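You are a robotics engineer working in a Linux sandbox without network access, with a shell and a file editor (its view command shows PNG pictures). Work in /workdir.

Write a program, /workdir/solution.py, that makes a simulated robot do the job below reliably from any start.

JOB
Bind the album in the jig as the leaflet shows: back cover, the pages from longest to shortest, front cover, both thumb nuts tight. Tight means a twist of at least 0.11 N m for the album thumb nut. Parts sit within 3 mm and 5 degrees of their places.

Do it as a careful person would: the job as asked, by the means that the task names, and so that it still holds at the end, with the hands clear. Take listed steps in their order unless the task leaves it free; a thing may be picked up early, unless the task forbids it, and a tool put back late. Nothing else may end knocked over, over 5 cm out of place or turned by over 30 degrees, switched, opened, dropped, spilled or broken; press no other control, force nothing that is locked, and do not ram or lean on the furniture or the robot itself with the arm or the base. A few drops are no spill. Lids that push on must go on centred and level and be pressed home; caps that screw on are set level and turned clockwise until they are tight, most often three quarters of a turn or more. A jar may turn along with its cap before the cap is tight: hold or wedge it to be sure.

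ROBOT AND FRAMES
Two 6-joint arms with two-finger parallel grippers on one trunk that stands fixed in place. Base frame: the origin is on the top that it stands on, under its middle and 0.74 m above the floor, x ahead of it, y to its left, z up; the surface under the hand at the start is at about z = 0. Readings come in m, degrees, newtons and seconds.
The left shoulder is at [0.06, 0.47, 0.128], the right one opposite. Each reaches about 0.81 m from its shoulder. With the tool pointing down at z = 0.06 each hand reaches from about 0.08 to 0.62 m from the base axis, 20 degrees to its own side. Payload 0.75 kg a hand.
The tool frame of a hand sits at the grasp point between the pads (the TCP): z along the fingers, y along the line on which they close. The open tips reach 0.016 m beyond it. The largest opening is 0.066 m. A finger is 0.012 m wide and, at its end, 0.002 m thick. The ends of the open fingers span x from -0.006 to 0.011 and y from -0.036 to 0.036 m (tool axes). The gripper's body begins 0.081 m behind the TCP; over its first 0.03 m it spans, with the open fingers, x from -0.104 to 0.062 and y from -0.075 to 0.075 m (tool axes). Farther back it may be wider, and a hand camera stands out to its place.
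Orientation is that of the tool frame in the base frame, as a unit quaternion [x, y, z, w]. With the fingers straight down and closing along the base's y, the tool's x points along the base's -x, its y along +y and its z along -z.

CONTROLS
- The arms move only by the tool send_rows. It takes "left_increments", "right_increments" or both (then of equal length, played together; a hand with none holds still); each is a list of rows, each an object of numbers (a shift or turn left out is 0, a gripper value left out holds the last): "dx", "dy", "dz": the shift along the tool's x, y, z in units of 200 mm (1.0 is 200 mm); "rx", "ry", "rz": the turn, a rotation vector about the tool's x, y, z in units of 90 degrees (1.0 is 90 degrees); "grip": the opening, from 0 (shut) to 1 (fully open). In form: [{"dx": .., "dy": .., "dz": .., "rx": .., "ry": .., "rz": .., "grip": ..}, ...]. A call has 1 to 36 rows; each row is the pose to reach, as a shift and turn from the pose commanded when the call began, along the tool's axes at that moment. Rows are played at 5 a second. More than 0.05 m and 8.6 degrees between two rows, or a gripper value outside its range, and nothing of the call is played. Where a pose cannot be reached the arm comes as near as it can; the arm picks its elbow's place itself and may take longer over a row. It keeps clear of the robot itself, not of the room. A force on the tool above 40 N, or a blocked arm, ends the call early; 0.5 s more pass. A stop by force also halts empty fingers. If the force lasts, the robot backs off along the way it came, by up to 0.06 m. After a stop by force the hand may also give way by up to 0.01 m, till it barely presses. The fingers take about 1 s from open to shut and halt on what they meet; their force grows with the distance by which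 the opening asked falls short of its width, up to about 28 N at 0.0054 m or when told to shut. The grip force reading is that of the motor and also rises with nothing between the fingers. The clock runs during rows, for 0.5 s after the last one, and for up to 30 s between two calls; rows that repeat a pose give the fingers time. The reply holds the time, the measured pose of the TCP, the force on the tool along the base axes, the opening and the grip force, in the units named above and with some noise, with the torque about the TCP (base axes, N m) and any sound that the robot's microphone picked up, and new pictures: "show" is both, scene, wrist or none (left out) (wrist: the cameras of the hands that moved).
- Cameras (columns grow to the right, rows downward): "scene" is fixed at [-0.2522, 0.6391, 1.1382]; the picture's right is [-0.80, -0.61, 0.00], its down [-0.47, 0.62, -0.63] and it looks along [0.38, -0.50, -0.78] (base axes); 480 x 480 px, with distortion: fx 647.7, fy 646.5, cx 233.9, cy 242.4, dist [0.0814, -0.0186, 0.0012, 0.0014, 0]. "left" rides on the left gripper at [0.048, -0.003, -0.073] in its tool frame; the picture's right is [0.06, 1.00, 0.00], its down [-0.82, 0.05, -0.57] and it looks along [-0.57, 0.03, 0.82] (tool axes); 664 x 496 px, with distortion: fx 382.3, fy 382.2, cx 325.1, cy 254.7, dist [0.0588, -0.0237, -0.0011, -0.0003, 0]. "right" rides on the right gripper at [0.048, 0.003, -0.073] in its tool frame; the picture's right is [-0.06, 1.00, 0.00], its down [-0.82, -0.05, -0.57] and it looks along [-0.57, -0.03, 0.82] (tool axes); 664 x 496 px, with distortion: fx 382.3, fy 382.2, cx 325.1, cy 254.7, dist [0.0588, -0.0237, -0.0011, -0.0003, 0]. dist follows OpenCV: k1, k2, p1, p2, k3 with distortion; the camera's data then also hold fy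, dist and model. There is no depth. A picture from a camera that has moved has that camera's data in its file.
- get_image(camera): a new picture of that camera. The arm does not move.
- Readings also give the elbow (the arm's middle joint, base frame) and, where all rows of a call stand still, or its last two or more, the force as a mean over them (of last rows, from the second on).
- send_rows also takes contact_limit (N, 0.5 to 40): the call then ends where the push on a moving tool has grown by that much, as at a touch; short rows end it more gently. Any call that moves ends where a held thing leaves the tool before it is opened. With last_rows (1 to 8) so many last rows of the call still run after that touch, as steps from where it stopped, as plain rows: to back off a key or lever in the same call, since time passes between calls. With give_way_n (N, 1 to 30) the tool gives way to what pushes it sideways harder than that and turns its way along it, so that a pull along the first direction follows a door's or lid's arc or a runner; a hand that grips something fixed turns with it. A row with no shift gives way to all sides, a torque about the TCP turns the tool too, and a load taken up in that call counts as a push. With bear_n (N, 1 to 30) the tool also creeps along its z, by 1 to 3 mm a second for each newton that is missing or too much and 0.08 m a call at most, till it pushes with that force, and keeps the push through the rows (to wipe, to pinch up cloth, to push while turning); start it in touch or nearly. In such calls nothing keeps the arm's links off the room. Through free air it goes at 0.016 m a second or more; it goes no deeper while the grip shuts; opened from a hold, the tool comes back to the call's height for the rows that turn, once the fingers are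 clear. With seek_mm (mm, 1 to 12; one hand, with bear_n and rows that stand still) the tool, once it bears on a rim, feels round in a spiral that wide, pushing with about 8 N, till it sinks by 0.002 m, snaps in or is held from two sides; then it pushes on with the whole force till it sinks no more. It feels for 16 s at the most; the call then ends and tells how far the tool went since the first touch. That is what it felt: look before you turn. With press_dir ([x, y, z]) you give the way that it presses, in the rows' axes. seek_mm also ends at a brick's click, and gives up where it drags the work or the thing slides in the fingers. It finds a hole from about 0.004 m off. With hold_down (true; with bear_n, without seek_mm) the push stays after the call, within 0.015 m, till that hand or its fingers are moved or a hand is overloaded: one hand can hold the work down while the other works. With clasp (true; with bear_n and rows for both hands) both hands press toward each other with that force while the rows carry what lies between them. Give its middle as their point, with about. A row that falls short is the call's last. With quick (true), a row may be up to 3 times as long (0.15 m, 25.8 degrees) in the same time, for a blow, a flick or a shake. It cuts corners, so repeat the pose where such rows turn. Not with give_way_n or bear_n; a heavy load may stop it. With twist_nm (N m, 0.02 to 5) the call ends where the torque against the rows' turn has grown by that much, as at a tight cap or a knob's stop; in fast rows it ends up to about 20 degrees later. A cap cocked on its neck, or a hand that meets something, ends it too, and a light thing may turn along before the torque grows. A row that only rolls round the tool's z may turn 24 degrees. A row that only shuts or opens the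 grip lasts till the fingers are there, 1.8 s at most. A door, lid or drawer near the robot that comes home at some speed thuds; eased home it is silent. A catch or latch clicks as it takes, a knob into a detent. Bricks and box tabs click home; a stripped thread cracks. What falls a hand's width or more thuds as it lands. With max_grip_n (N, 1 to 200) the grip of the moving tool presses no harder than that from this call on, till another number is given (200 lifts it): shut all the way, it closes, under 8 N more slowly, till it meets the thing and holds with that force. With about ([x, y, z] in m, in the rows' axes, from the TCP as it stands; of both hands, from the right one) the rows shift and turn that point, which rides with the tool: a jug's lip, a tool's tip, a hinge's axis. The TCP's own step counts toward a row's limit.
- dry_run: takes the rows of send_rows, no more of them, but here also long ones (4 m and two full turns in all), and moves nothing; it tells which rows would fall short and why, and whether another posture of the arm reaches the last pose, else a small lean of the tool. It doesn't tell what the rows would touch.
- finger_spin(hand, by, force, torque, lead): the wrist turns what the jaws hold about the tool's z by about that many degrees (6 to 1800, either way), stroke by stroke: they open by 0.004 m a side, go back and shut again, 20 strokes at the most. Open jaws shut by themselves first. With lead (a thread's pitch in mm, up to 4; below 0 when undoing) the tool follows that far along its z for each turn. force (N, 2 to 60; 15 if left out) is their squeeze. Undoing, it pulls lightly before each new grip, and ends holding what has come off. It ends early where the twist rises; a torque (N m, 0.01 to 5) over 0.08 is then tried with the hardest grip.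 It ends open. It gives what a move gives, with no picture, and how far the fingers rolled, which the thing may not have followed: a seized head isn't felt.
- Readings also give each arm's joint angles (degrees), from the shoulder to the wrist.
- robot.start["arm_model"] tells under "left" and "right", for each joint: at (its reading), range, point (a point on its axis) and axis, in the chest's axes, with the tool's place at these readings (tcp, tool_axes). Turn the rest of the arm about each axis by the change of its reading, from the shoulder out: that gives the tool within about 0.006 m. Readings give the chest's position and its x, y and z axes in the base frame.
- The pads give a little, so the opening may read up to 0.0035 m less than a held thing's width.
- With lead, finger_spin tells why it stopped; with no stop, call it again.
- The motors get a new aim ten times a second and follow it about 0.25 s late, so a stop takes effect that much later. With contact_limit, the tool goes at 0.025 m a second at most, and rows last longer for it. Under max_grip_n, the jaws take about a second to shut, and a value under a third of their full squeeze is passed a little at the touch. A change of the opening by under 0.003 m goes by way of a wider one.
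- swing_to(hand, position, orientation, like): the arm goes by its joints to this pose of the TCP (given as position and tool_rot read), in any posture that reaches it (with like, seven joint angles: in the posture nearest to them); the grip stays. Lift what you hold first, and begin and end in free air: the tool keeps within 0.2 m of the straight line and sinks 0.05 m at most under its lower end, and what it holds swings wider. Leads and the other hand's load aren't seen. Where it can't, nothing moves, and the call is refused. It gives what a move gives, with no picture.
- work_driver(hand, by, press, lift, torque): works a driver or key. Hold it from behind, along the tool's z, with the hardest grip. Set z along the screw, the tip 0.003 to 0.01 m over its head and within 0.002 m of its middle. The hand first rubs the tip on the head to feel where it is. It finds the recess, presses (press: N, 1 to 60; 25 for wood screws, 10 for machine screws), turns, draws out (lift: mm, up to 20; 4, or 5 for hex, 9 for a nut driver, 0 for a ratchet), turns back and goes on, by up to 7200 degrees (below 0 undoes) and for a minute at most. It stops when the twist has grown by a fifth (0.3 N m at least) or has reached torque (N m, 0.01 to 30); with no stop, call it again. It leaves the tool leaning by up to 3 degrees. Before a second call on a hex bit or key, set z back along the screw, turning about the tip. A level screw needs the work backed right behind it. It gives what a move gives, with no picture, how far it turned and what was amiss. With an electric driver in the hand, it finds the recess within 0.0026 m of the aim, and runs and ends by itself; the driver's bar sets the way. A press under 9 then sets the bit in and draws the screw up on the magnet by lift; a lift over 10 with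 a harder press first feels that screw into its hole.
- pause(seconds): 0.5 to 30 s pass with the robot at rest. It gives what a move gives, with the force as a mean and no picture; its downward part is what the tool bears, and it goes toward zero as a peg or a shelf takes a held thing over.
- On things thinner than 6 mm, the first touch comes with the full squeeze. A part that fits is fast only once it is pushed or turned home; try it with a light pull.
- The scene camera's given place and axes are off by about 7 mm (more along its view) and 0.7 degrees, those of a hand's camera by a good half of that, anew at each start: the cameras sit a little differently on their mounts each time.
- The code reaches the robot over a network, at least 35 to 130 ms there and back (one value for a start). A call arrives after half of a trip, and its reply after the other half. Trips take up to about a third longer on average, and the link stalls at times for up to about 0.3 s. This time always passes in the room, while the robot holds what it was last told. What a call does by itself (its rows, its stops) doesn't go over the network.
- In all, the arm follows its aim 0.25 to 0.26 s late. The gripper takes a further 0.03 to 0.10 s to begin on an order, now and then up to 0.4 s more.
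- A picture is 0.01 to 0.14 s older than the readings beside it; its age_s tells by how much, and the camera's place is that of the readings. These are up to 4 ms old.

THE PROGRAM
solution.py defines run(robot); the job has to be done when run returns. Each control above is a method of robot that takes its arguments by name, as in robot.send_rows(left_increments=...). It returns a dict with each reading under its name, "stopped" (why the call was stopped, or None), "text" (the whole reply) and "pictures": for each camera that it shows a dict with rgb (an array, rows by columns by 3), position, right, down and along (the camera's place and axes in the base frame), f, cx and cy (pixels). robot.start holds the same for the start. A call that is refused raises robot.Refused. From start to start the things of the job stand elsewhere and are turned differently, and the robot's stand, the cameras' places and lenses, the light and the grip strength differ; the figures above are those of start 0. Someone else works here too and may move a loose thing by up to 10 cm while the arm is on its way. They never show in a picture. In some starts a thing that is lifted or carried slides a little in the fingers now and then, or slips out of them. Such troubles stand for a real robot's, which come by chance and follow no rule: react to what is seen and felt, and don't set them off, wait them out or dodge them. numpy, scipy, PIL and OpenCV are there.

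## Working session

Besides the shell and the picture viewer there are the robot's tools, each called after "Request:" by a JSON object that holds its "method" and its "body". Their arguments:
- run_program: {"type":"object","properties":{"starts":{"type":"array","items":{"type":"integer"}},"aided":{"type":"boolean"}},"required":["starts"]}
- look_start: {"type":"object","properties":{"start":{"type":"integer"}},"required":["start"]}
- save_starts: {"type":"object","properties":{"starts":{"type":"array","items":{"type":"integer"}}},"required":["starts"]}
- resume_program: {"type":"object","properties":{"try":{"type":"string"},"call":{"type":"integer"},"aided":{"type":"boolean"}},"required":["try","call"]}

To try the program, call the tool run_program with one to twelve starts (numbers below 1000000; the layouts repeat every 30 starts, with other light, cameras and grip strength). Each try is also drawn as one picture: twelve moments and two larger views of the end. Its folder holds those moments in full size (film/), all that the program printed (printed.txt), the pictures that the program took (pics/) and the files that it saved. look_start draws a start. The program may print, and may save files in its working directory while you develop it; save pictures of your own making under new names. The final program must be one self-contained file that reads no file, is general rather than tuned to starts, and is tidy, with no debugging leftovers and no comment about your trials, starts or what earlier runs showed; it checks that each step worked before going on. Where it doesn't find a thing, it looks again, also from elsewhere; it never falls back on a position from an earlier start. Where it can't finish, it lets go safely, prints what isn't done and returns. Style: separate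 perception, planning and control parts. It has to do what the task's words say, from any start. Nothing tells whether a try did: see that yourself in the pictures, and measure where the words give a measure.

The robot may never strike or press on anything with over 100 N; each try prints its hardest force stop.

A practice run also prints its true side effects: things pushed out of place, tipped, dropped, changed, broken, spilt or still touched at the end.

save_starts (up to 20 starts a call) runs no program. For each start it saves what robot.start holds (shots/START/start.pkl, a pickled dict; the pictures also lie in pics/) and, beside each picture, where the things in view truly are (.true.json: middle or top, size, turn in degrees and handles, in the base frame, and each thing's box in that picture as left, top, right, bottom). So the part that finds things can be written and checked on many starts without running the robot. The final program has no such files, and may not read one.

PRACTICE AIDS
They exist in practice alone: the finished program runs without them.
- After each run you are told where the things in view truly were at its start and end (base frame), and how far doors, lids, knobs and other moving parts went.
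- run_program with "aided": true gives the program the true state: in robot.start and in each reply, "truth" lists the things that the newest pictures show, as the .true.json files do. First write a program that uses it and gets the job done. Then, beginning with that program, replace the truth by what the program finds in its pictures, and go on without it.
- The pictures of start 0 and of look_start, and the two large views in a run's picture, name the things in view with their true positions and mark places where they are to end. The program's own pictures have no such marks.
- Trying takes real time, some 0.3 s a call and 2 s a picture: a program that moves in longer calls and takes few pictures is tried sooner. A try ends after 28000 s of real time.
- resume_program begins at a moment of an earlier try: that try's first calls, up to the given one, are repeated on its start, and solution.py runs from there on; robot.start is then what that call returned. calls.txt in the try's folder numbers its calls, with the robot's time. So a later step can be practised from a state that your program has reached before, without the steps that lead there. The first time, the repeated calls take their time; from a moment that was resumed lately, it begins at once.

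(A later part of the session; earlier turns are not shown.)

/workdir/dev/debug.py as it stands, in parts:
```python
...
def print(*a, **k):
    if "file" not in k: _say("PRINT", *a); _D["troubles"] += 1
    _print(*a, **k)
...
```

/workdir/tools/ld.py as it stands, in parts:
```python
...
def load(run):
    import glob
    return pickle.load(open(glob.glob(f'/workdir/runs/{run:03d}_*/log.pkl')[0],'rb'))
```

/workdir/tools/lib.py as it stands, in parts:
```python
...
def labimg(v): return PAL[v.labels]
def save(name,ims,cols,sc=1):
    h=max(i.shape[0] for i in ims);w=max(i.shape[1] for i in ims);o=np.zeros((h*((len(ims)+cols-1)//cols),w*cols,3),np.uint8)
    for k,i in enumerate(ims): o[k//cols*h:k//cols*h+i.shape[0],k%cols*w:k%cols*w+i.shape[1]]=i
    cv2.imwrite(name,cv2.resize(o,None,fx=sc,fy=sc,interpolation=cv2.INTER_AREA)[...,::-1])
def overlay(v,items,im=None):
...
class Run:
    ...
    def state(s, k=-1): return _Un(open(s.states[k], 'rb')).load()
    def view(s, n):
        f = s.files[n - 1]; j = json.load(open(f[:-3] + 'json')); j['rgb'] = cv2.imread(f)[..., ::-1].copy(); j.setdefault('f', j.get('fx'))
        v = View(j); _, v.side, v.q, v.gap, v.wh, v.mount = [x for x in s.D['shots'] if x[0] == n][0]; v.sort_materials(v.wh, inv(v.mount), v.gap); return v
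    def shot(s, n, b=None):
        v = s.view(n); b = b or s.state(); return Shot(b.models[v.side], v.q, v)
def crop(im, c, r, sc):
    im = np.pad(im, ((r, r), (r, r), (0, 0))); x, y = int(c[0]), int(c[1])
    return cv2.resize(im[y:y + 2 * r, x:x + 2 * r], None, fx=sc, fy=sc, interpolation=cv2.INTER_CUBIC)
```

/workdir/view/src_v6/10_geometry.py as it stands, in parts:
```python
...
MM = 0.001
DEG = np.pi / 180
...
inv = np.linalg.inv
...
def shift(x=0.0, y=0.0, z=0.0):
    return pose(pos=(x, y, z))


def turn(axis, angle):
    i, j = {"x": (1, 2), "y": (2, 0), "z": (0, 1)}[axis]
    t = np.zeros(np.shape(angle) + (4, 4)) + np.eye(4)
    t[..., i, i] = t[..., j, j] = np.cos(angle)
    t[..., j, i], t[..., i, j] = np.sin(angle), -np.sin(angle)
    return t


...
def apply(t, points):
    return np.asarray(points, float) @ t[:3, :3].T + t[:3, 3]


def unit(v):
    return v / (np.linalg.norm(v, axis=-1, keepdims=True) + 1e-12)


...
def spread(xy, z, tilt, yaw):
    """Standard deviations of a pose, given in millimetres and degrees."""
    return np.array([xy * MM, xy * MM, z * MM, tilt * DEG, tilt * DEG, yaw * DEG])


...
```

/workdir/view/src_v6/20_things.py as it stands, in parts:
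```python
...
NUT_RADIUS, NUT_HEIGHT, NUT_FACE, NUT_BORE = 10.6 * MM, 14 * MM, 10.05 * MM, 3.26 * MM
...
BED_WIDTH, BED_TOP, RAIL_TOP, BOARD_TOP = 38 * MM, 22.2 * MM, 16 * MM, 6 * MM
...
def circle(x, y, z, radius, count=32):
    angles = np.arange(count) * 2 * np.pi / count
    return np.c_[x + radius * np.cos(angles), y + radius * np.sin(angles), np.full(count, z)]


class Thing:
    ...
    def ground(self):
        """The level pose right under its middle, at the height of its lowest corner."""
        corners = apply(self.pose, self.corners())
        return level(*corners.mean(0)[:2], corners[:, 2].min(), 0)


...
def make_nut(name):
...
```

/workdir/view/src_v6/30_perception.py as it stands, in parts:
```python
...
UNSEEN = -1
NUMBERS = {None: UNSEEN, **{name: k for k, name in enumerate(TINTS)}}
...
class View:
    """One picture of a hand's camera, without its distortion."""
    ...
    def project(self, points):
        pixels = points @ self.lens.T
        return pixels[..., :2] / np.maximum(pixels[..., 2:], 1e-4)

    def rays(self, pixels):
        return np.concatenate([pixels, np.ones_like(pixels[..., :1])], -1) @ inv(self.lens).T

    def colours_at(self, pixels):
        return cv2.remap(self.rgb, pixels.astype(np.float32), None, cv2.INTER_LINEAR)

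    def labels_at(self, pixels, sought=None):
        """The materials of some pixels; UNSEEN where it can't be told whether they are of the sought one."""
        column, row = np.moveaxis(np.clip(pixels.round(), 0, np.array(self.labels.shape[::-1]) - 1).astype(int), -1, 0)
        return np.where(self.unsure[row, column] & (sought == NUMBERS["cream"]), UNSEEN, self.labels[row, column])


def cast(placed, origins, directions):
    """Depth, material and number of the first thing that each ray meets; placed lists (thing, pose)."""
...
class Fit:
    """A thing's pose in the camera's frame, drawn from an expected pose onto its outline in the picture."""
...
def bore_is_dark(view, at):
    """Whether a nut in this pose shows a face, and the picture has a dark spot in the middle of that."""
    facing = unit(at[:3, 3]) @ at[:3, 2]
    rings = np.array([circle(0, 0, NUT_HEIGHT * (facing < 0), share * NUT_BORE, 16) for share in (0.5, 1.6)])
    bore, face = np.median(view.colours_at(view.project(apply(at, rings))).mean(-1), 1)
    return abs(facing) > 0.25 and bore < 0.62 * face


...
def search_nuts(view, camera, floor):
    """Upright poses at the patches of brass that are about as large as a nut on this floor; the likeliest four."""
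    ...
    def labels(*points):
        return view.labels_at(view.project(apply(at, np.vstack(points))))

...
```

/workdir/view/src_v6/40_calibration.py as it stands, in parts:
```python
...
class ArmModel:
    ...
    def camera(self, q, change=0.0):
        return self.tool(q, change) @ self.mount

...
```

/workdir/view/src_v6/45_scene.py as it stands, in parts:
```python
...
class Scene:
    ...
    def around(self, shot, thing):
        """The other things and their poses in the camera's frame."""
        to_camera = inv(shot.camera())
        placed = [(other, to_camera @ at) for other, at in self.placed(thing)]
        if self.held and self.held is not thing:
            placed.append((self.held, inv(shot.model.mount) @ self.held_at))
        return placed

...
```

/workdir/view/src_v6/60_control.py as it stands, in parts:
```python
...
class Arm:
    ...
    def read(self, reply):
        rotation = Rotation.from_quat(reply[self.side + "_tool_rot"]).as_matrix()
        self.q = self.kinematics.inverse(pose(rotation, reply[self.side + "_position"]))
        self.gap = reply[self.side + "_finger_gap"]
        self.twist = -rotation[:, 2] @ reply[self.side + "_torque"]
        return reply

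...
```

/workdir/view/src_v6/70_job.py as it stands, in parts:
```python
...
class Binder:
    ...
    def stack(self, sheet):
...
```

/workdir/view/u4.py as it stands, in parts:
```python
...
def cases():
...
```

```bash
cd /workdir; cat > view/v1.py <<'E'
exec(open('/workdir/tools/lib.py').read())
r=Run('039_start115'); b=r.state(-2); print(r.states[-5:])
b=[r.state(k) for k in range(len(r.states)) if '0551' in r.states[k]][0]
nut=b.scene.nuts[1]; ims=[]
for n in (96,100):
    sh=r.shot(n,b); v=sh.view
    up=inv(sh.camera())@nut.ground(); doubt=spread(5,3,1,1); others=b.scene.around(sh,nut)
    sides = shift(z=NUT_RADIUS) @ turn("z", np.arange(8) * 45 * DEG) @ turn("y", np.pi / 2) @ shift(z=-NUT_HEIGHT / 2)
    guesses = [(np.eye(4), doubt, 55),(shift(z=NUT_HEIGHT) @ turn("y", np.pi), doubt, 55)]+[(at, np.r_[doubt[2::-1], np.array([20, 2, 1]) * DEG], 25) for at in sides]
    fits=[]
    for at,d,least in guesses:
        f=Fit(v,nut,up@at,d,others,(20,12,6,3,2)); dark=bore_is_dark(v,f.at)
        print(n,'%.2f %d'%(f.share,f.count),dark,'%.2f'%(f.share+f.count/200+dark/2)); fits.append((f.share+f.count/200+dark/2,f))
    c=v.project(apply(up,(0,0,.007)))
    best=max(fits,key=lambda p:p[0])[1]
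    ims+=[crop(v.rgb.astype(np.uint8),c,70,3),crop(labimg(v),c,70,3),crop(overlay(v,[(nut,fits[0][1].at,others)]),c,70,3),crop(overlay(v,[(nut,best.at,others)]),c,70,3)]
save('view/m1.png',ims,4)
E
python3 view/v1.py
```

```text
['/workdir/runs/039_start115/state_0428.pkl', '/workdir/runs/039_start115/state_0551.pkl', '/workdir/runs/039_start115/state_0566.pkl', '/workdir/runs/039_start115/state_0581.pkl', '/workdir/runs/039_start115/state_0630.pkl']
96 0.71 63 False 1.02
96 0.73 46 False 0.96
96 0.72 59 False 1.01
96 0.69 42 False 0.90
96 0.66 48 False 0.90
96 0.74 55 False 1.02
96 0.79 58 False 1.08
96 0.67 37 False 0.86
96 0.85 62 False 1.16
96 0.80 64 False 1.12
100 0.72 63 False 1.04
100 0.78 47 False 1.02
100 0.71 50 False 0.96
100 0.77 51 False 1.03
100 0.79 57 False 1.08
100 0.72 53 False 0.98
100 0.83 60 False 1.13
100 0.74 40 False 0.94
100 0.86 62 False 1.17
100 0.75 62 False 1.06
```

View /workdir/view/m1.png

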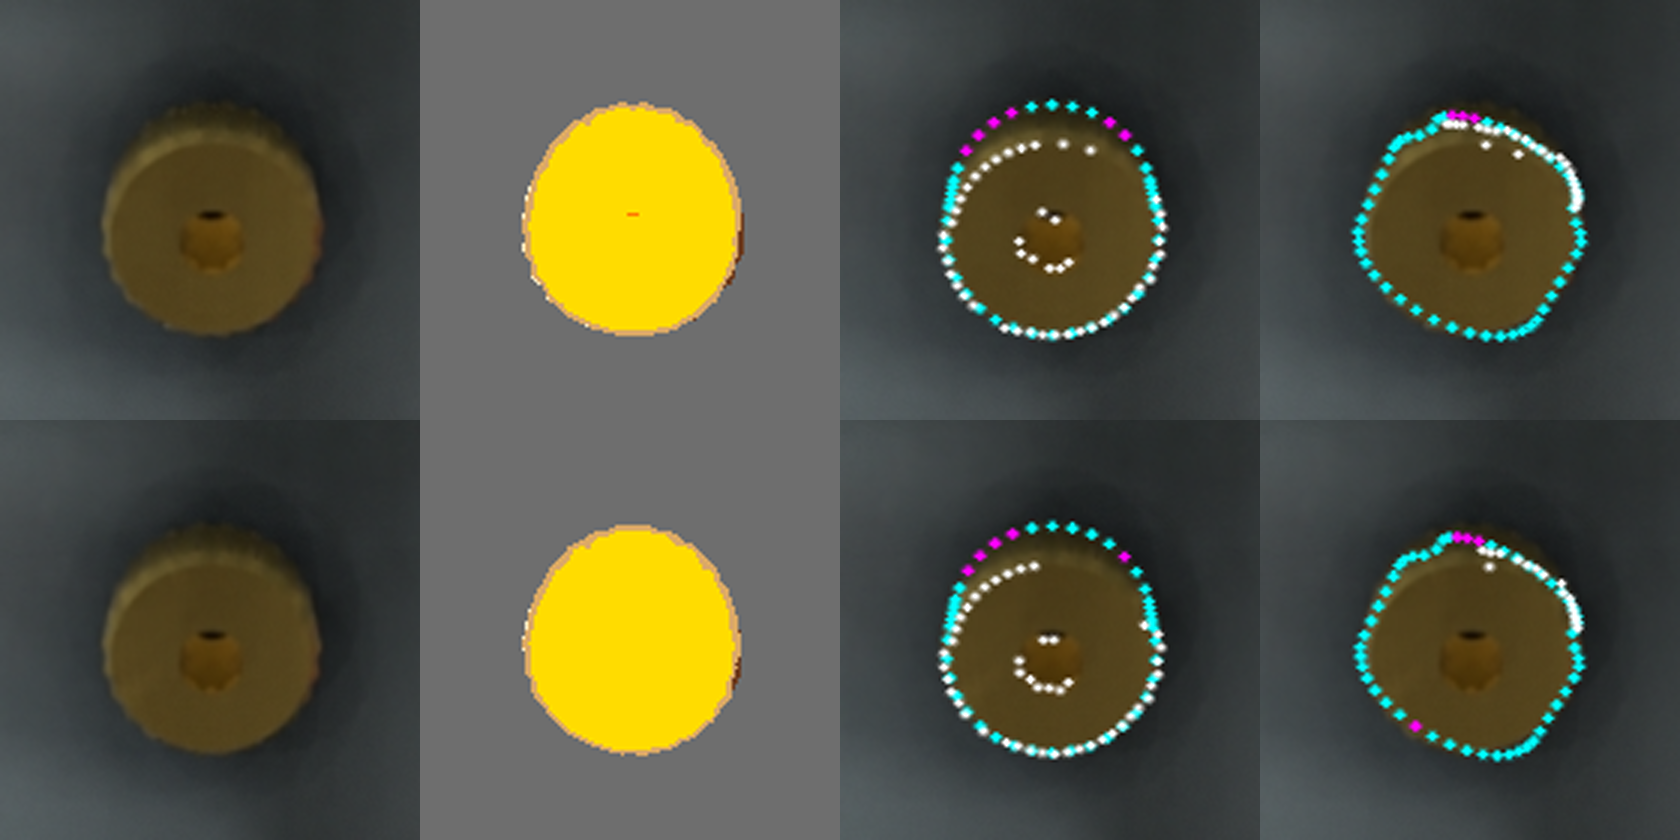

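```bash
cd /workdir; for f in u4 u5 u6 u8; do echo "=== $f"; cat view/$f.py; done; cat dev/topple.py; ls view/*.pkl 2>/dev/null; df -h /workdir | tail -1
```

```text
=== u4
exec(open('/workdir/tools/lib.py').read())
SETS={'035_start81':[(1,11,'u',189,132),(12,45,'u',230,213),(47,48,'s',225,208),(49,73,'d',227,218),(1,33,'u',208,-290),(35,39,'s',213,-297),(40,42,'d',201,-290),(44,66,'u',193,-282),(69,71,'s',200,-286)],
'035_start3':[(1,11,'u',199,-121),(13,15,'s',209,-122),(17,28,'u',203,-123),(30,31,'s',214,-124),(32,92,'d',201,-121),(1,18,'u',206,287),(19,20,'u',212,368),(21,25,'s',217,373),(27,93,'u',208,285),(95,97,'s',203,283)],
'035_start26':[(1,11,'u',260,-145),(12,16,'s',271,-150),(18,83,'u',266,-146),(84,100,'s',267,-150),(101,104,'d',258,-143),(106,114,'s',269,-148),(1,19,'u',228,293),(21,54,'s',232,292),(55,116,'d',233,296)]}
def cases():
    for tag,ivs in SETS.items():
        r=Run(tag); b=r.state(0)
        for n in range(1,r.D['pics']+1):
            s=None
            for a,z,cl,x,y in ivs:
                if a<=n<=z:
                    q,side=[(e[2],e[1]) for e in r.D['shots'] if e[0]==n][0]
                    c=apply(inv(b.models[side].camera(q)),(x*MM,y*MM,0.013))
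                    if not 0.05<c[2]<0.33 or abs(c[0]/c[2])>0.8 or abs(c[1]/c[2])>0.6: continue
                    s=s or r.shot(n,b)
                    if (s.view.labels_at(s.view.project(c)+np.array([(0,0),(12,0),(-12,0),(0,12),(0,-12)])*0.25/c[2])==UNSEEN).any(): continue
                    yield tag,n,cl,np.array([x,y])*MM,s,b,c[2]
def cls(at): return 'u' if is_upright(at) else 'd' if lean_of(at)<45*DEG else 's'
if __name__=='__main__':
    out=[]
    for tag,n,cl,xy,s,b,dist in cases():
        cam=s.camera(); nut=make_nut('n')
        found=[f for f in search_nuts(s.view,cam,BOARD_TOP) if np.linalg.norm(f[1][:2,3]-xy)<0.022]
        out.append((tag,n,cl,xy,dist,found[0] if found else None))
    pickle.dump(out,open('view/nutcases.pkl','wb'))
    for c in 'usd': print(c,sum(o[2]==c for o in out),'no candidate',[(o[0][-2:],o[1]) for o in out if o[2]==c and o[5] is None])
=== u5
exec(open('/workdir/view/u4.py').read().split("if __name__")[0])
def bore(view,at):
    out=[]
    for z,sg in ((NUT_HEIGHT,-1),(0,1)):
        if unit(apply(at,(0,0,z)))@at[:3,2]*sg>0.25:
            l=[np.median(view.colours_at(view.project(apply(at,circle(0,0,z,r*MM,16)))[None]).mean(-1)) for r in (1.7,5.3)]
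            out.append(l[0]/l[1])
    return out[0] if out else np.nan
out=[]
for tag,n,cl,xy,s,b,dist in cases():
    cam=s.camera(); nut=make_nut('n')
    found=[f for f in search_nuts(s.view,cam,BOARD_TOP) if np.linalg.norm(f[1][:2,3]-xy)<0.022]
    if not found: continue
    up=inv(cam)@found[0][1]; d=spread(6,3,1,1)
    lying = shift(z=NUT_RADIUS) @ turn("z", np.arange(8) * 45 * DEG) @ turn("y", np.pi / 2) @ shift(z=-NUT_HEIGHT / 2)
    hyp=[(np.eye(4),d),(shift(z=NUT_HEIGHT) @ turn("y", np.pi),d)]+[(at,np.r_[d[2::-1], np.array([20, 2, 1]) * DEG]) for at in lying]
    rows=[]
    for at,dd in hyp:
        f=Fit(s.view,nut,up@at,dd,[],(20,12,6,3,2)); w=cam@f.at
        rows.append((f.share,f.count,f.in_view,apply(w,nut.corners())[:,2].min()/MM,bore(s.view,f.at),np.linalg.norm(apply(w,(0,0,0.007))[:2]-xy)/MM,np.arctan2(w[1,2],w[0,2])/DEG))
    out.append((tag,n,cl,dist,np.array(rows)))
pickle.dump(out,open('view/nuthyp.pkl','wb'))
=== u6
import pickle,numpy as np
from collections import Counter
O=pickle.load(open('/workdir/view/nuthyp.pkl','rb'))
for bonus,dk,lo,far in ((0.1,0.62,0.62,0.3),(0.0,0.62,0.62,0.3),(0.03,0.62,0.62,0.3),(0.03,0.62,0.66,0.3),(0.03,0.7,0.62,0.3),(0.03,0.62,0.62,1)):
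    C=Counter(); bad=[]
    for tag,n,cl,dist,R in O:
        dark=R[:,4]<dk; sc=R[:,0]+R[:,1]/200+0.5*dark; sc[0]+=bonus
        if dist>far: sc[1:]=-9
        k=sc.argmax(); got='uds'[min(k,2)]
        ok=R[k,0]>(lo if dark[k] else 0.72) and R[k,1]>(25 if k>1 else 55) and R[k,3]>-4
        C[cl+(got if ok else '-')]+=1
        if ok and got!=cl: bad.append((tag[-2:],n,cl,got,round(dist*1000)))
    print(bonus,dk,lo,far,sorted(C.items()),bad)
for tag,n,cl,dist,R in O:
    if cl=='s':
        k=2+np.argmax((R[:,0]+R[:,1]/200+0.5*(R[:,4]<0.62))[2:]); print('%s/%d:%d'%(tag[-2:],n,R[k,6]),end=' ')
=== u8
exec(open('/workdir/tools/lib.py').read())
new=marks_shown
def old(view,sheet,at):
    holes=view.labels_at(view.project(apply(at,np.vstack([circle(x, y, z / 2, radius / 3, 8) for x, y, z, radius in sheet.holes]))))
    return np.mean((holes != UNSEEN) & (holes != NUMBERS[sheet.solids[0].material]))
rows=[]
for tag in sys.argv[1:]:
    r=Run(tag); b=r.state(0)
    for n in range(1,11):
        s=r.shot(n,b)
        for th in b.scene.sheets[1:]:
            if not th.landmark: continue
            f=Fit(s.view,th,inv(s.camera())@th.pose,spread(4,4,3,3),b.scene.around(s,th))
            if f.share>0.72 and f.count>60:
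                fl=f.at@turn('z',np.pi); rows.append([g(s.view,th,f.at)-g(s.view,th,fl) for g in (old,new)])
rows=np.array(rows); print(len(rows),[np.histogram(c,[-1,-0.2,0,0.2,0.4,0.7,1.01])[0] for c in rows.T])


_LIMITS = (1500, 14)
def _topple(b, nut):
    s = b.scene; head = shift(z=9 * MM)
    b.locate(nut)
    side = "left" if nut.pose[1, 3] > 0 else "right"
    arm = b.use(side)
    arm.travel(flat(facing_out(arm.model, nut.pose[:3, 3])) @ hand_pose(-0.02, 0, 0.1, 0)); b.see(nut, [arm.look()])
    home = nut.home; nut.home = None
    nut.landmark.pose = nut.pose @ head @ turn("y", np.pi) @ inv(head)
    grip, end = plan_righting(b.models, s, nut)
    _say("TOPPLE", nut.name, grip.side, grip.cost)
    arm = b.use(grip.side)
    tool = resting(nut, arm.model, grip.swing) @ grip.tool
    s.sightings = [x for x in s.sightings if x.landmark is not nut.landmark]
    nut.lose(); nut.home = home
    arm.travel(tool @ shift(z=-90 * MM)); arm.set_opening(NUT_OPENING); arm.move(tool @ shift(z=-30 * MM), 20 * MM); arm.line_up(raised(tool, 14 * MM), 1.5 * MM); arm.lower(tool)
    arm.set_opening(0); arm.rise(0.09); arm.move(raised(end, 70 * MM)); arm.move(raised(end, 20 * MM), 20 * MM); arm.lower(raised(end, 1 * MM)); arm.withdraw(NUT_OPENING)
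    b.locate(nut); _say("TOPPLED", nut.name, _p(nut.pose), "z axis", nut.pose[:3, 2])
def _right(b, nut):
    b.locate(nut)
    for _ in range(2):
        if not is_upright(nut.pose):
            b.turn_up(nut); _say("TURNED", nut.name, _p(nut.pose), "z axis", nut.pose[:3, 2])
    if not is_upright(nut.pose): raise Trouble("not upright")
def _bind(b):
    b.persist(b.survey); _dump(b)
    b.scene.post_under = lambda nut: None
    for nut, times in zip(b.scene.nuts * 2, (1, 2, 2, 1)):
        if nut.home is None and nut.landmark: nut.home = flat(nut.pose, nut.pose[2, 3])
        for k in range(times): b.persist(_topple, b, nut)
        _say("RIGHTED" if b.persist(_right, b, nut) else "FAILED")
    b.persist(b.finish)
Binder.bind = _bind
view/jigT.pkl
view/nutcases.pkl
view/nuthyp.pkl
/dev/vda        252G  4.4G   77G   6% /
```

```bash
cd /workdir; cat > view/v2.py <<'E'
exec(open('/workdir/view/u4.py').read().split("if __name__")[0])
import re
def normal_cases(tags):
    for tag in tags:
        try: r=Run(tag)
        except Exception: continue
        log=open(r.R+'/log.txt').read()
        for m in re.finditer(r'c(\d+) p(\d+)\] PICK (\w+) thumb nut (\w+) \[([^\]]*)\]',log):
            c,p=int(m[1]),int(m[2]); v=np.array(m[5].split(),float)
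            if v[4]>5 or v[2]>20: continue
            k=max(k for k,f in enumerate(r.states) if int(f[-8:-4])<=c)
            try: b=r.state(k)
            except Exception as e: print(tag,e); continue
            for n in (p+1,p+2):
                try: s=r.shot(n,b)
                except Exception: continue
                if s.view.gap<0.06: continue
                yield tag,n,'u',v[:2]*MM,s,b,apply(inv(s.camera()),(*v[:2]*MM,0.013))[2]
tags=[f.split('/')[-1] for f in sorted(glob.glob('/workdir/runs/03[239]_*'))]
out=[]
import itertools
for tag,n,cl,xy,s,b,dist in itertools.chain(cases(),normal_cases(tags)):
    cam=s.camera(); nut=make_nut('n')
    found=[f for f in search_nuts(s.view,cam,BOARD_TOP) if np.linalg.norm(f[1][:2,3]-xy)<0.022]
    if not found: continue
    up=inv(cam)@found[0][1]; v=s.view
    c=v.project(apply(up,(0,0,0.007))); R=int(0.03*380/up[2,3])+30
    x0,y0=max(0,int(c[0])-R),max(0,int(c[1])-R); sl=np.s_[y0:int(c[1])+R,x0:int(c[0])+R]
    out.append(dict(tag=tag,n=n,cl=cl,dist=dist,up=up,cam=cam,lens=v.lens-np.array([[0,0,x0],[0,0,y0],[0,0,0]]),rgb=v.rgb[sl].astype(np.uint8),labels=v.labels[sl].astype(np.int8),unsure=v.unsure[sl].copy()))
pickle.dump(out,open('view/nutcrops.pkl','wb'))
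from collections import Counter; print(Counter(o['cl'] for o in out))
E
time python3 view/v2.py
```

```text
Counter({'u': 193, 's': 74, 'd': 71})
real	0m44.836s
user	0m45.095s
sys	0m3.397s
```

```bash
cd /workdir; cat > view/v3.py <<'E'
exec(open('/workdir/tools/lib.py').read())
O=pickle.load(open('view/nutcrops.pkl','rb'))
def mk(o):
    v=View.__new__(View); v.lens=o['lens']; v.rgb=o['rgb'].astype(np.float32); v.labels=o['labels'].astype(np.int16); v.unsure=o['unsure']; return v
nut=make_nut('n'); d=spread(6,3,1,1)
lying = shift(z=NUT_RADIUS) @ turn("z", np.arange(8) * 45 * DEG) @ turn("y", np.pi / 2) @ shift(z=-NUT_HEIGHT / 2)
hyp=[(np.eye(4),d),(shift(z=NUT_HEIGHT) @ turn("y", np.pi),d)]+[(at,np.r_[d[2::-1], np.array([20, 2, 1]) * DEG]) for at in lying]
if __name__=='__main__':
    for o in O:
        v=mk(o); o['fits']=[]
        for at,dd in hyp:
            f=Fit(v,nut,o['up']@at,dd,[],(20,12,6,3,2)); o['fits'].append((f.at,f.share,f.count))
    pickle.dump(O,open('view/nutcrops.pkl','wb'))
E
time python3 view/v3.py
cat > view/v4.py <<'E'
exec(open('/workdir/view/v3.py').read().split('if __name__')[0])
ims=[]
for o in [o for o in O if o['cl']=='u' and o['tag'][:3] in('039','033') and o['dist']<0.125][:54]:
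    v=mk(o); c=v.project(apply(o['fits'][0][0],(0,0,.007))); im=crop(o['rgb'],c,55,1.5); cv2.putText(im,'%s/%d'%(o['tag'][9:],o['n']),(2,12),0,0.4,(255,255,0)); ims.append(im)
save('view/m1.png',ims,9)
E
python3 view/v4.py
```

```text
real	2m51.795s
user	2m51.071s
sys	0m0.389s
```

View /workdir/view/m1.png

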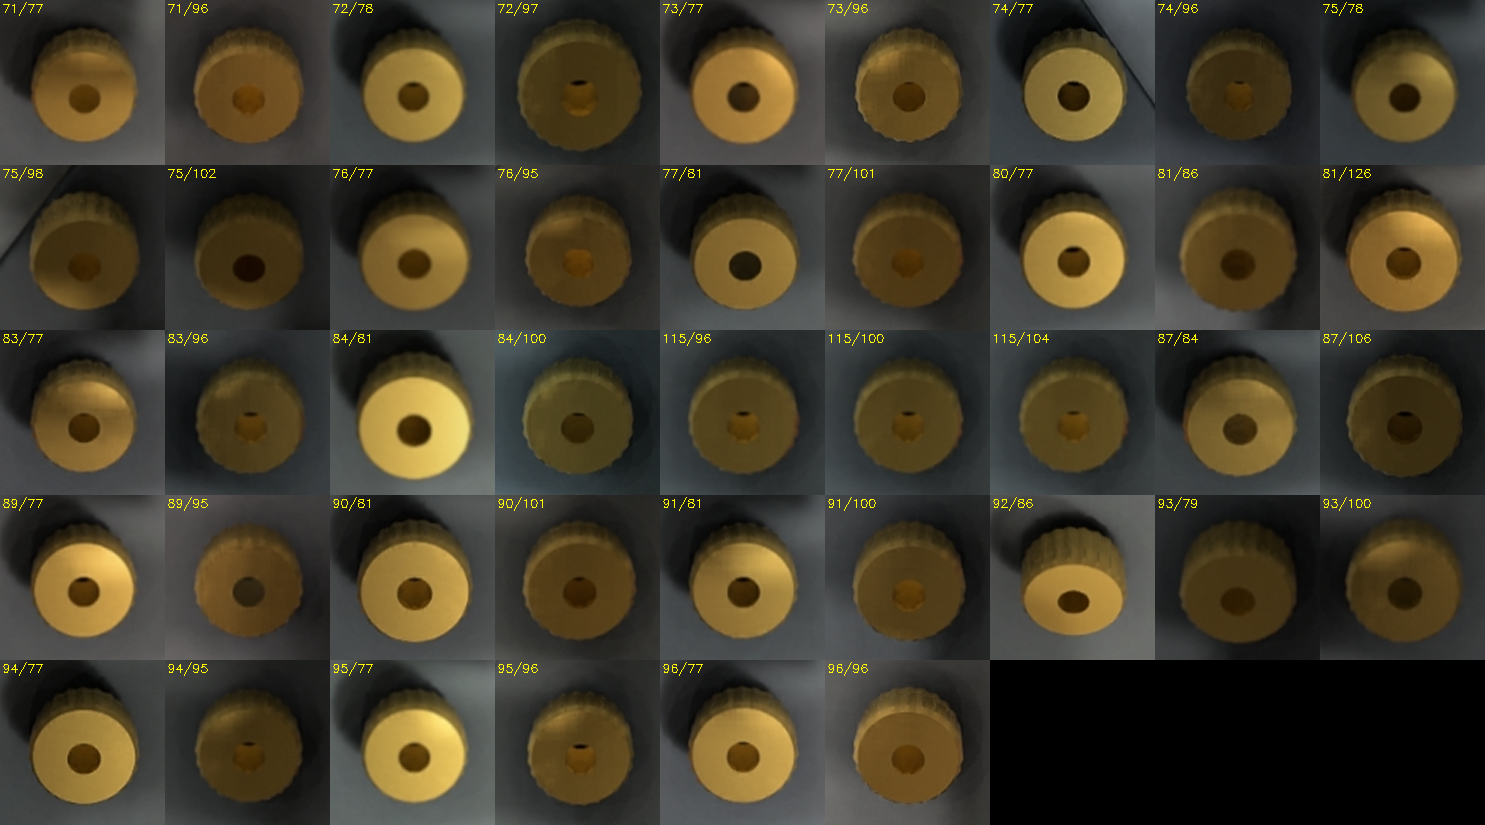

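```bash
cd /workdir; cat > view/v5.py <<'E'
exec(open('/workdir/view/v3.py').read().split('if __name__')[0])
def bore(view,at):
    facing = unit(at[:3, 3]) @ at[:3, 2]
    rings = np.array([circle(0, 0, NUT_HEIGHT * (facing < 0), share * NUT_BORE, 16) for share in (0.5, 1.6)])
    c=view.colours_at(view.project(apply(at, rings)))
    a,b=np.median(c.mean(-1),1); e,f=np.median(c[...,2],1)
    return (a/b,(e+4)/(f+4)) if abs(facing)>0.25 else (9,9)
def iou(view,at):
    c=view.project(apply(at,(0,0,NUT_HEIGHT/2))); r=1.7*NUT_RADIUS*view.lens[0,0]/at[2,3]
    px=c+r*np.stack(np.meshgrid(*[np.linspace(-1,1,48)]*2),-1).reshape(-1,2)
    inside=np.isfinite(cast([(nut,at)],np.zeros(3),view.rays(px))[0]); lab=view.labels_at(px)
    gold=lab==NUMBERS['gold']; ok=lab!=UNSEEN
    return (inside&gold).sum()/max(1,((inside|gold)&ok).sum())
for o in O:
    v=mk(o); o['R']=np.array([(s,c,*bore(v,at),iou(v,at)) for at,s,c in o['fits']])
pickle.dump([{k:o[k] for k in('tag','n','cl','dist','R')} for o in O],open('view/nutfeat.pkl','wb'))
E
time python3 view/v5.py
cat > view/v6.py <<'E'
import pickle,numpy as np
np.set_printoptions(linewidth=200,suppress=True,precision=2)
from collections import Counter
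O=pickle.load(open('/workdir/view/nutfeat.pkl','rb'))
for cl in 'uds':
    for lo,hi in ((0,.13),(.13,.2),(.2,.3)):
        S=[o for o in O if o['cl']==cl and lo<o['dist']<=hi]
        if not S: continue
        def best(o,c):
            R=o['R']; sl={'u':[0],'d':[1],'s':range(2,10)}[c]
            return max((R[k] for k in sl),key=lambda r:r[0]+r[1]/200+0.5*(r[3]<0.62))
        print(cl,lo,hi,len(S))
        for c in 'uds':
            A=np.array([best(o,c) for o in S])
            print('    as',c,' '.join('%s %s'%(nm,np.percentile(A[:,k],[0,10,50,90,100])) for k,nm in ((0,'share'),(2,'mean'),(3,'blue'),(4,'iou'))))
E
python3 view/v6.py
```

```text
u 0 0.13 72
    as u share [0.72 0.79 0.95 0.99 1.  ] mean [0.13 0.25 0.43 0.91 1.07] blue [0.08 0.14 0.24 0.49 0.67] iou [0.85 0.91 0.93 0.95 0.96]
    as d share [0.62 0.68 0.75 0.82 0.89] mean [0.19 0.31 0.46 0.93 1.07] blue [0.1  0.15 0.26 0.52 0.64] iou [0.85 0.89 0.92 0.94 0.96]
    as s share [0.68 0.73 0.79 0.87 0.98] mean [0.78 0.93 1.13 1.54 9.  ] blue [0.65 0.9  1.12 1.52 9.  ] iou [0.84 0.87 0.89 0.93 0.95]
u 0.13 0.2 92
    as u share [0.67 0.78 0.92 0.97 1.  ] mean [0.16 0.21 0.34 0.66 0.83] blue [0.08 0.13 0.27 0.46 0.57] iou [0.87 0.89 0.91 0.93 0.94]
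    as d share [0.47 0.52 0.66 0.74 0.91] mean [0.18 0.23 0.37 0.67 0.86] blue [0.1  0.14 0.27 0.48 0.58] iou [0.85 0.87 0.9  0.93 0.96]
    as s share [0.61 0.72 0.81 0.87 0.93] mean [0.78 0.95 1.02 9.   9.  ] blue [0.67 0.9  1.01 9.   9.  ] iou [0.78 0.83 0.87 0.9  0.96]
u 0.2 0.3 25
    as u share [0.68 0.8  0.88 0.95 1.  ] mean [0.13 0.16 0.25 0.4  0.54] blue [0.05 0.07 0.15 0.26 0.35] iou [0.56 0.8  0.88 0.9  0.92]
    as d share [0.37 0.41 0.5  0.69 0.79] mean [0.2  0.23 0.41 0.64 1.16] blue [0.11 0.13 0.29 0.63 1.01] iou [0.52 0.74 0.86 0.89 0.91]
    as s share [0.57 0.64 0.77 0.86 0.91] mean [0.99 1.   9.   9.   9.  ] blue [0.96 0.99 9.   9.   9.  ] iou [0.53 0.71 0.81 0.86 0.87]
d 0 0.13 3
    as u share [0.5  0.51 0.53 0.65 0.67] mean [0.24 0.27 0.4  1.24 1.45] blue [0.26 0.27 0.31 1.36 1.62] iou [0.74 0.76 0.84 0.86 0.87]
    as d share [0.83 0.84 0.88 0.98 1.  ] mean [0.23 0.23 0.24 0.37 0.4 ] blue [0.09 0.12 0.26 0.27 0.27] iou [0.8  0.81 0.84 0.85 0.85]
    as s share [0.63 0.66 0.75 0.87 0.91] mean [1.03 1.05 1.13 7.43 9.  ] blue [0.96 1.01 1.2  7.44 9.  ] iou [0.66 0.69 0.83 0.88 0.89]
d 0.13 0.2 17
    as u share [0.4  0.52 0.61 0.68 0.83] mean [0.19 0.28 0.45 0.6  0.74] blue [0.17 0.3  0.39 0.57 0.67] iou [0.72 0.77 0.81 0.86 0.93]
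    as d share [0.76 0.81 0.94 0.99 1.  ] mean [0.16 0.17 0.22 0.38 0.39] blue [0.06 0.07 0.16 0.35 0.46] iou [0.73 0.79 0.82 0.88 0.91]
    as s share [0.56 0.6  0.73 0.8  0.82] mean [0.69 0.89 1.03 1.78 9.  ] blue [0.57 0.78 1.   1.8  9.  ] iou [0.75 0.78 0.81 0.86 0.86]
d 0.2 0.3 51
    as u share [0.3  0.4  0.54 0.65 0.74] mean [0.19 0.28 0.49 0.59 1.03] blue [0.09 0.16 0.32 0.56 1.06] iou [0.42 0.48 0.78 0.88 0.91]
    as d share [0.58 0.64 0.71 0.78 0.81] mean [0.19 0.24 0.28 0.52 0.58] blue [0.09 0.11 0.15 0.26 0.58] iou [0.41 0.49 0.8  0.85 0.89]
    as s share [0.51 0.56 0.65 0.75 0.89] mean [0.64 0.75 0.89 1.17 9.  ] blue [0.48 0.59 0.85 1.48 9.  ] iou [0.38 0.47 0.81 0.84 0.86]
s 0 0.13 1
    as u share [0.64 0.64 0.64 0.64 0.64] mean [1.15 1.15 1.15 1.15 1.15] blue [1.21 1.21 1.21 1.21 1.21] iou [0.91 0.91 0.91 0.91 0.91]
    as d share [0.83 0.83 0.83 0.83 0.83] mean [0.9 0.9 0.9 0.9 0.9] blue [0.85 0.85 0.85 0.85 0.85] iou [0.88 0.88 0.88 0.88 0.88]
    as s share [0.96 0.96 0.96 0.96 0.96] mean [0.47 0.47 0.47 0.47 0.47] blue [0.33 0.33 0.33 0.33 0.33] iou [0.93 0.93 0.93 0.93 0.93]
s 0.13 0.2 28
    as u share [0.36 0.45 0.54 0.76 0.86] mean [0.89 1.01 1.37 1.61 1.77] blue [0.92 1.01 1.42 1.75 2.13] iou [0.56 0.57 0.71 0.91 0.91]
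    as d share [0.37 0.4  0.5  0.79 0.87] mean [0.9  1.15 1.32 1.55 1.63] blue [0.75 0.83 1.3  1.65 1.77] iou [0.54 0.55 0.71 0.89 0.9 ]
    as s share [0.81 0.84 0.88 0.93 0.96] mean [0.35 0.4  9.   9.   9.  ] blue [0.2  0.24 9.   9.   9.  ] iou [0.7  0.72 0.87 0.91 0.92]
s 0.2 0.3 45
    as u share [0.28 0.4  0.5  0.61 0.75] mean [0.94 1.27 1.47 1.76 1.97] blue [0.95 1.37 1.74 2.11 2.76] iou [0.39 0.45 0.67 0.76 0.8 ]
    as d share [0.33 0.37 0.49 0.57 0.65] mean [0.95 1.14 1.33 1.63 1.92] blue [0.93 1.08 1.36 1.93 2.65] iou [0.39 0.45 0.69 0.75 0.82]
    as s share [0.59 0.7  0.79 0.94 0.98] mean [0.6  0.8  1.26 9.   9.  ] blue [0.33 0.45 1.09 9.   9.  ] iou [0.53 0.6  0.74 0.81 0.87]
real	0m17.039s
user	0m16.867s
sys	0m0.168s
```

```bash
cd /workdir; cat > view/v7.py <<'E'
import pickle,numpy as np
from collections import Counter
O=pickle.load(open('/workdir/view/nutfeat.pkl','rb'))
def ev(name,darkf,iouw=0,bonus=0):
    C=Counter(); bad=[]; margins=[]
    for o in O:
        if o['dist']>0.3: continue
        R=o['R']; dark=darkf(R); sc=R[:,0]+R[:,1]/200+0.5*dark+iouw*R[:,4]; sc[0]+=bonus
        k=sc.argmax(); got='uds'[min(k,2)]
        ok=R[k,0]>(0.64 if dark[k]>0.5 else 0.72) and R[k,1]>(25 if k>1 else 55)
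        C[o['cl']+(got if ok else '-')]+=1
        if ok and got!=o['cl']: bad.append((o['tag'][-3:],o['n'],o['cl'],got,round(o['dist']*1000)))
        if o['cl']=='u': margins.append(sc[0]-sc[1:].max())
    print(name,sorted(C.items()),bad,'u margins',np.percentile(margins,[0,1,5,50]).round(2))
ev('mean',lambda R:R[:,2]<0.62)
for t in (0.62,0.7,0.75): ev('blue%.2f'%t,lambda R:R[:,3]<t)
for a,b in ((0.9,0.55),(0.85,0.45),(1,0.5)):
  for w in (0,1,2): ev('graded %s %s w%d'%(a,b,w),lambda R:np.clip((a-R[:,3])/(a-b),0,1),w)
E
python3 view/v7.py
```

```text
mean [('d-', 5), ('dd', 61), ('du', 5), ('s-', 11), ('ss', 63), ('u-', 4), ('us', 10), ('uu', 175)] [('t81', 65, 'd', 'u', 210), ('rt3', 78, 'd', 'u', 248), ('t26', 59, 'd', 'u', 213), ('t26', 78, 'd', 'u', 212), ('t26', 82, 'd', 'u', 216), ('t61', 118, 'u', 's', 144), ('t69', 95, 'u', 's', 144), ('t74', 95, 'u', 's', 159), ('t76', 94, 'u', 's', 162), ('t77', 100, 'u', 's', 153), ('t77', 101, 'u', 's', 119), ('t80', 95, 'u', 's', 125), ('115', 96, 'u', 's', 120), ('115', 100, 'u', 's', 121), ('115', 104, 'u', 's', 120)] u margins [-0.2  -0.13 -0.02  0.47]
blue0.62 [('d-', 4), ('dd', 57), ('ds', 5), ('du', 5), ('s-', 10), ('ss', 64), ('u-', 4), ('uu', 185)] [('t81', 65, 'd', 'u', 210), ('rt3', 40, 'd', 's', 249), ('rt3', 46, 'd', 's', 247), ('rt3', 66, 'd', 's', 252), ('rt3', 72, 'd', 's', 246), ('rt3', 78, 'd', 'u', 248), ('t26', 56, 'd', 's', 221), ('t26', 59, 'd', 'u', 213), ('t26', 78, 'd', 'u', 212), ('t26', 82, 'd', 'u', 216)] u margins [-0.18  0.    0.12  0.47]
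blue0.70 [('d-', 4), ('dd', 57), ('ds', 6), ('du', 4), ('s-', 10), ('ss', 64), ('u-', 3), ('us', 1), ('uu', 185)] [('t81', 65, 'd', 'u', 210), ('rt3', 40, 'd', 's', 249), ('rt3', 46, 'd', 's', 247), ('rt3', 66, 'd', 's', 252), ('rt3', 72, 'd', 's', 246), ('rt3', 78, 'd', 's', 248), ('t26', 56, 'd', 's', 221), ('t26', 59, 'd', 'u', 213), ('t26', 78, 'd', 'u', 212), ('t26', 82, 'd', 'u', 216), ('t74', 95, 'u', 's', 159)] u margins [-0.12  0.    0.12  0.47]
blue0.75 [('d-', 3), ('dd', 55), ('ds', 9), ('du', 4), ('s-', 12), ('ss', 62), ('u-', 3), ('us', 2), ('uu', 184)] [('t81', 62, 'd', 's', 287), ('t81', 65, 'd', 'u', 210), ('rt3', 32, 'd', 's', 259), ('rt3', 35, 'd', 's', 248), ('rt3', 40, 'd', 's', 249), ('rt3', 46, 'd', 's', 247), ('rt3', 66, 'd', 's', 252), ('rt3', 72, 'd', 's', 246), ('rt3', 78, 'd', 's', 248), ('t26', 56, 'd', 's', 221), ('t26', 59, 'd', 'u', 213), ('t26', 78, 'd', 'u', 212), ('t26', 82, 'd', 'u', 216), ('t69', 95, 'u', 's', 144), ('t74', 95, 'u', 's', 159)] u margins [-0.12 -0.03  0.1   0.47]
graded 0.9 0.55 w0 [('d-', 4), ('dd', 59), ('ds', 4), ('du', 4), ('s-', 10), ('ss', 64), ('u-', 3), ('uu', 186)] [('t81', 65, 'd', 'u', 210), ('rt3', 40, 'd', 's', 249), ('rt3', 66, 'd', 's', 252), ('rt3', 78, 'd', 's', 248), ('t26', 56, 'd', 's', 221), ('t26', 59, 'd', 'u', 213), ('t26', 78, 'd', 'u', 212), ('t26', 82, 'd', 'u', 216)] u margins [-0.02  0.03  0.12  0.47]
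graded 0.9 0.55 w1 [('d-', 5), ('dd', 58), ('ds', 3), ('du', 5), ('s-', 9), ('ss', 65), ('u-', 2), ('uu', 187)] [('t81', 65, 'd', 'u', 210), ('rt3', 40, 'd', 's', 249), ('rt3', 66, 'd', 's', 252), ('rt3', 78, 'd', 's', 248), ('t26', 56, 'd', 'u', 221), ('t26', 59, 'd', 'u', 213), ('t26', 78, 'd', 'u', 212), ('t26', 82, 'd', 'u', 216)] u margins [0.   0.03 0.13 0.47]
graded 0.9 0.55 w2 [('d-', 6), ('dd', 57), ('ds', 2), ('du', 6), ('s-', 9), ('ss', 65), ('u-', 2), ('uu', 187)] [('t81', 65, 'd', 'u', 210), ('rt3', 40, 'd', 's', 249), ('rt3', 66, 'd', 's', 252), ('rt3', 78, 'd', 'u', 248), ('t26', 56, 'd', 'u', 221), ('t26', 59, 'd', 'u', 213), ('t26', 78, 'd', 'u', 212), ('t26', 82, 'd', 'u', 216)] u margins [0.03 0.04 0.14 0.48]
graded 0.85 0.45 w0 [('d-', 5), ('dd', 61), ('du', 5), ('s-', 10), ('ss', 64), ('u-', 4), ('uu', 185)] [('t81', 65, 'd', 'u', 210), ('rt3', 78, 'd', 'u', 248), ('t26', 59, 'd', 'u', 213), ('t26', 78, 'd', 'u', 212), ('t26', 82, 'd', 'u', 216)] u margins [-0.05  0.03  0.13  0.47]
graded 0.85 0.45 w1 [('d-', 6), ('dd', 59), ('du', 6), ('s-', 9), ('ss', 65), ('u-', 3), ('uu', 186)] [('t81', 65, 'd', 'u', 210), ('rt3', 78, 'd', 'u', 248), ('t26', 56, 'd', 'u', 221), ('t26', 59, 'd', 'u', 213), ('t26', 78, 'd', 'u', 212), ('t26', 82, 'd', 'u', 216)] u margins [-0.03  0.01  0.14  0.47]
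graded 0.85 0.45 w2 [('d-', 7), ('dd', 57), ('du', 7), ('s-', 9), ('ss', 65), ('u-', 4), ('uu', 185)] [('t81', 65, 'd', 'u', 210), ('rt3', 40, 'd', 'u', 249), ('rt3', 78, 'd', 'u', 248), ('t26', 56, 'd', 'u', 221), ('t26', 59, 'd', 'u', 213), ('t26', 78, 'd', 'u', 212), ('t26', 82, 'd', 'u', 216)] u margins [-0.03  0.02  0.15  0.48]
graded 1 0.5 w0 [('d-', 4), ('dd', 59), ('ds', 4), ('du', 4), ('s-', 11), ('ss', 63), ('u-', 3), ('uu', 186)] [('t81', 65, 'd', 'u', 210), ('rt3', 40, 'd', 's', 249), ('rt3', 66, 'd', 's', 252), ('rt3', 78, 'd', 's', 248), ('t26', 56, 'd', 's', 221), ('t26', 59, 'd', 'u', 213), ('t26', 78, 'd', 'u', 212), ('t26', 82, 'd', 'u', 216)] u margins [-0.02  0.04  0.12  0.47]
graded 1 0.5 w1 [('d-', 5), ('dd', 58), ('ds', 2), ('du', 6), ('s-', 11), ('ss', 63), ('u-', 2), ('uu', 187)] [('t81', 65, 'd', 'u', 210), ('rt3', 40, 'd', 's', 249), ('rt3', 66, 'd', 's', 252), ('rt3', 78, 'd', 'u', 248), ('t26', 56, 'd', 'u', 221), ('t26', 59, 'd', 'u', 213), ('t26', 78, 'd', 'u', 212), ('t26', 82, 'd', 'u', 216)] u margins [0.   0.04 0.14 0.47]
graded 1 0.5 w2 [('d-', 7), ('dd', 57), ('du', 7), ('s-', 10), ('ss', 64), ('u-', 2), ('uu', 187)] [('t81', 65, 'd', 'u', 210), ('rt3', 40, 'd', 'u', 249), ('rt3', 78, 'd', 'u', 248), ('t26', 56, 'd', 'u', 221), ('t26', 59, 'd', 'u', 213), ('t26', 78, 'd', 'u', 212), ('t26', 82, 'd', 'u', 216)] u margins [0.01 0.04 0.14 0.48]
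```

```bash
cd /workdir; cat > view/v8.py <<'E'
exec(open('/workdir/view/v7.py').read().split("ev('mean'")[0])
g=lambda R:np.clip((0.85-R[:,3])/0.4,0,1)
for b in (0,0.03,0.06,0.1): ev('bonus %.2f'%b,g,0,b)
np.set_printoptions(linewidth=200,suppress=True,precision=2)
for o in O:
    if o['dist']>0.3: continue
    R=o['R']; sc=R[:,0]+R[:,1]/200+0.5*g(R); c='uds'.index(o['cl'])
    own=[0] if c==0 else [1] if c==1 else list(range(2,10)); oth=[k for k in range(10) if k not in own]
    k=own[sc[own].argmax()]; j=oth[sc[oth].argmax()]
    if sc[k]-sc[j]<0.12 and o['dist']<0.2: print(o['tag'],o['n'],o['cl'],round(o['dist']*1000),'%.2f'%(sc[k]-sc[j]),R[k],j,R[j])
E
python3 view/v8.py
```

```text
bonus 0.00 [('d-', 5), ('dd', 61), ('du', 5), ('s-', 10), ('ss', 64), ('u-', 4), ('uu', 185)] [('t81', 65, 'd', 'u', 210), ('rt3', 78, 'd', 'u', 248), ('t26', 59, 'd', 'u', 213), ('t26', 78, 'd', 'u', 212), ('t26', 82, 'd', 'u', 216)] u margins [-0.05  0.03  0.13  0.47]
bonus 0.03 [('d-', 6), ('dd', 60), ('du', 5), ('s-', 10), ('ss', 64), ('u-', 3), ('uu', 186)] [('t81', 65, 'd', 'u', 210), ('rt3', 78, 'd', 'u', 248), ('t26', 59, 'd', 'u', 213), ('t26', 78, 'd', 'u', 212), ('t26', 82, 'd', 'u', 216)] u margins [-0.02  0.06  0.16  0.5 ]
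bonus 0.06 [('d-', 7), ('dd', 57), ('du', 7), ('s-', 10), ('ss', 64), ('u-', 2), ('uu', 187)] [('t81', 65, 'd', 'u', 210), ('rt3', 40, 'd', 'u', 249), ('rt3', 78, 'd', 'u', 248), ('t26', 56, 'd', 'u', 221), ('t26', 59, 'd', 'u', 213), ('t26', 78, 'd', 'u', 212), ('t26', 82, 'd', 'u', 216)] u margins [0.01 0.09 0.19 0.53]
bonus 0.10 [('d-', 7), ('dd', 57), ('du', 7), ('s-', 10), ('ss', 64), ('u-', 2), ('uu', 187)] [('t81', 65, 'd', 'u', 210), ('rt3', 40, 'd', 'u', 249), ('rt3', 78, 'd', 'u', 248), ('t26', 56, 'd', 'u', 221), ('t26', 59, 'd', 'u', 213), ('t26', 78, 'd', 'u', 212), ('t26', 82, 'd', 'u', 216)] u margins [0.05 0.13 0.23 0.57]
033_start74 95 u 159 0.11 [ 0.77 69.    0.72  0.48  0.89] 9 [ 0.89 68.    0.78  0.67  0.87]
033_start74 96 u 124 0.04 [ 0.81 66.    1.07  0.59  0.91] 1 [ 0.84 42.    0.99  0.54  0.92]
033_start77 101 u 119 0.08 [ 0.78 62.    0.82  0.39  0.92] 1 [ 0.8  40.    0.82  0.38  0.91]
033_start80 95 u 125 0.05 [ 0.75 57.    0.99  0.5   0.91] 1 [ 0.79 44.    0.95  0.52  0.9 ]
039_start115 100 u 121 -0.05 [ 0.72 63.    0.89  0.5   0.92] 1 [ 0.8  47.    0.87  0.46  0.9 ]
039_start87 105 u 149 -0.02 [ 0.71 66.    0.39  0.34  0.88] 1 [ 0.82 47.    0.38  0.35  0.86]
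039_start93 79 u 112 0.10 [ 0.9  80.    0.54  0.24  0.94] 1 [ 0.89 63.    0.58  0.27  0.95]
039_start95 96 u 123 0.06 [ 0.77 77.    0.92  0.55  0.85] 1 [ 0.75 49.    0.89  0.48  0.9 ]
```

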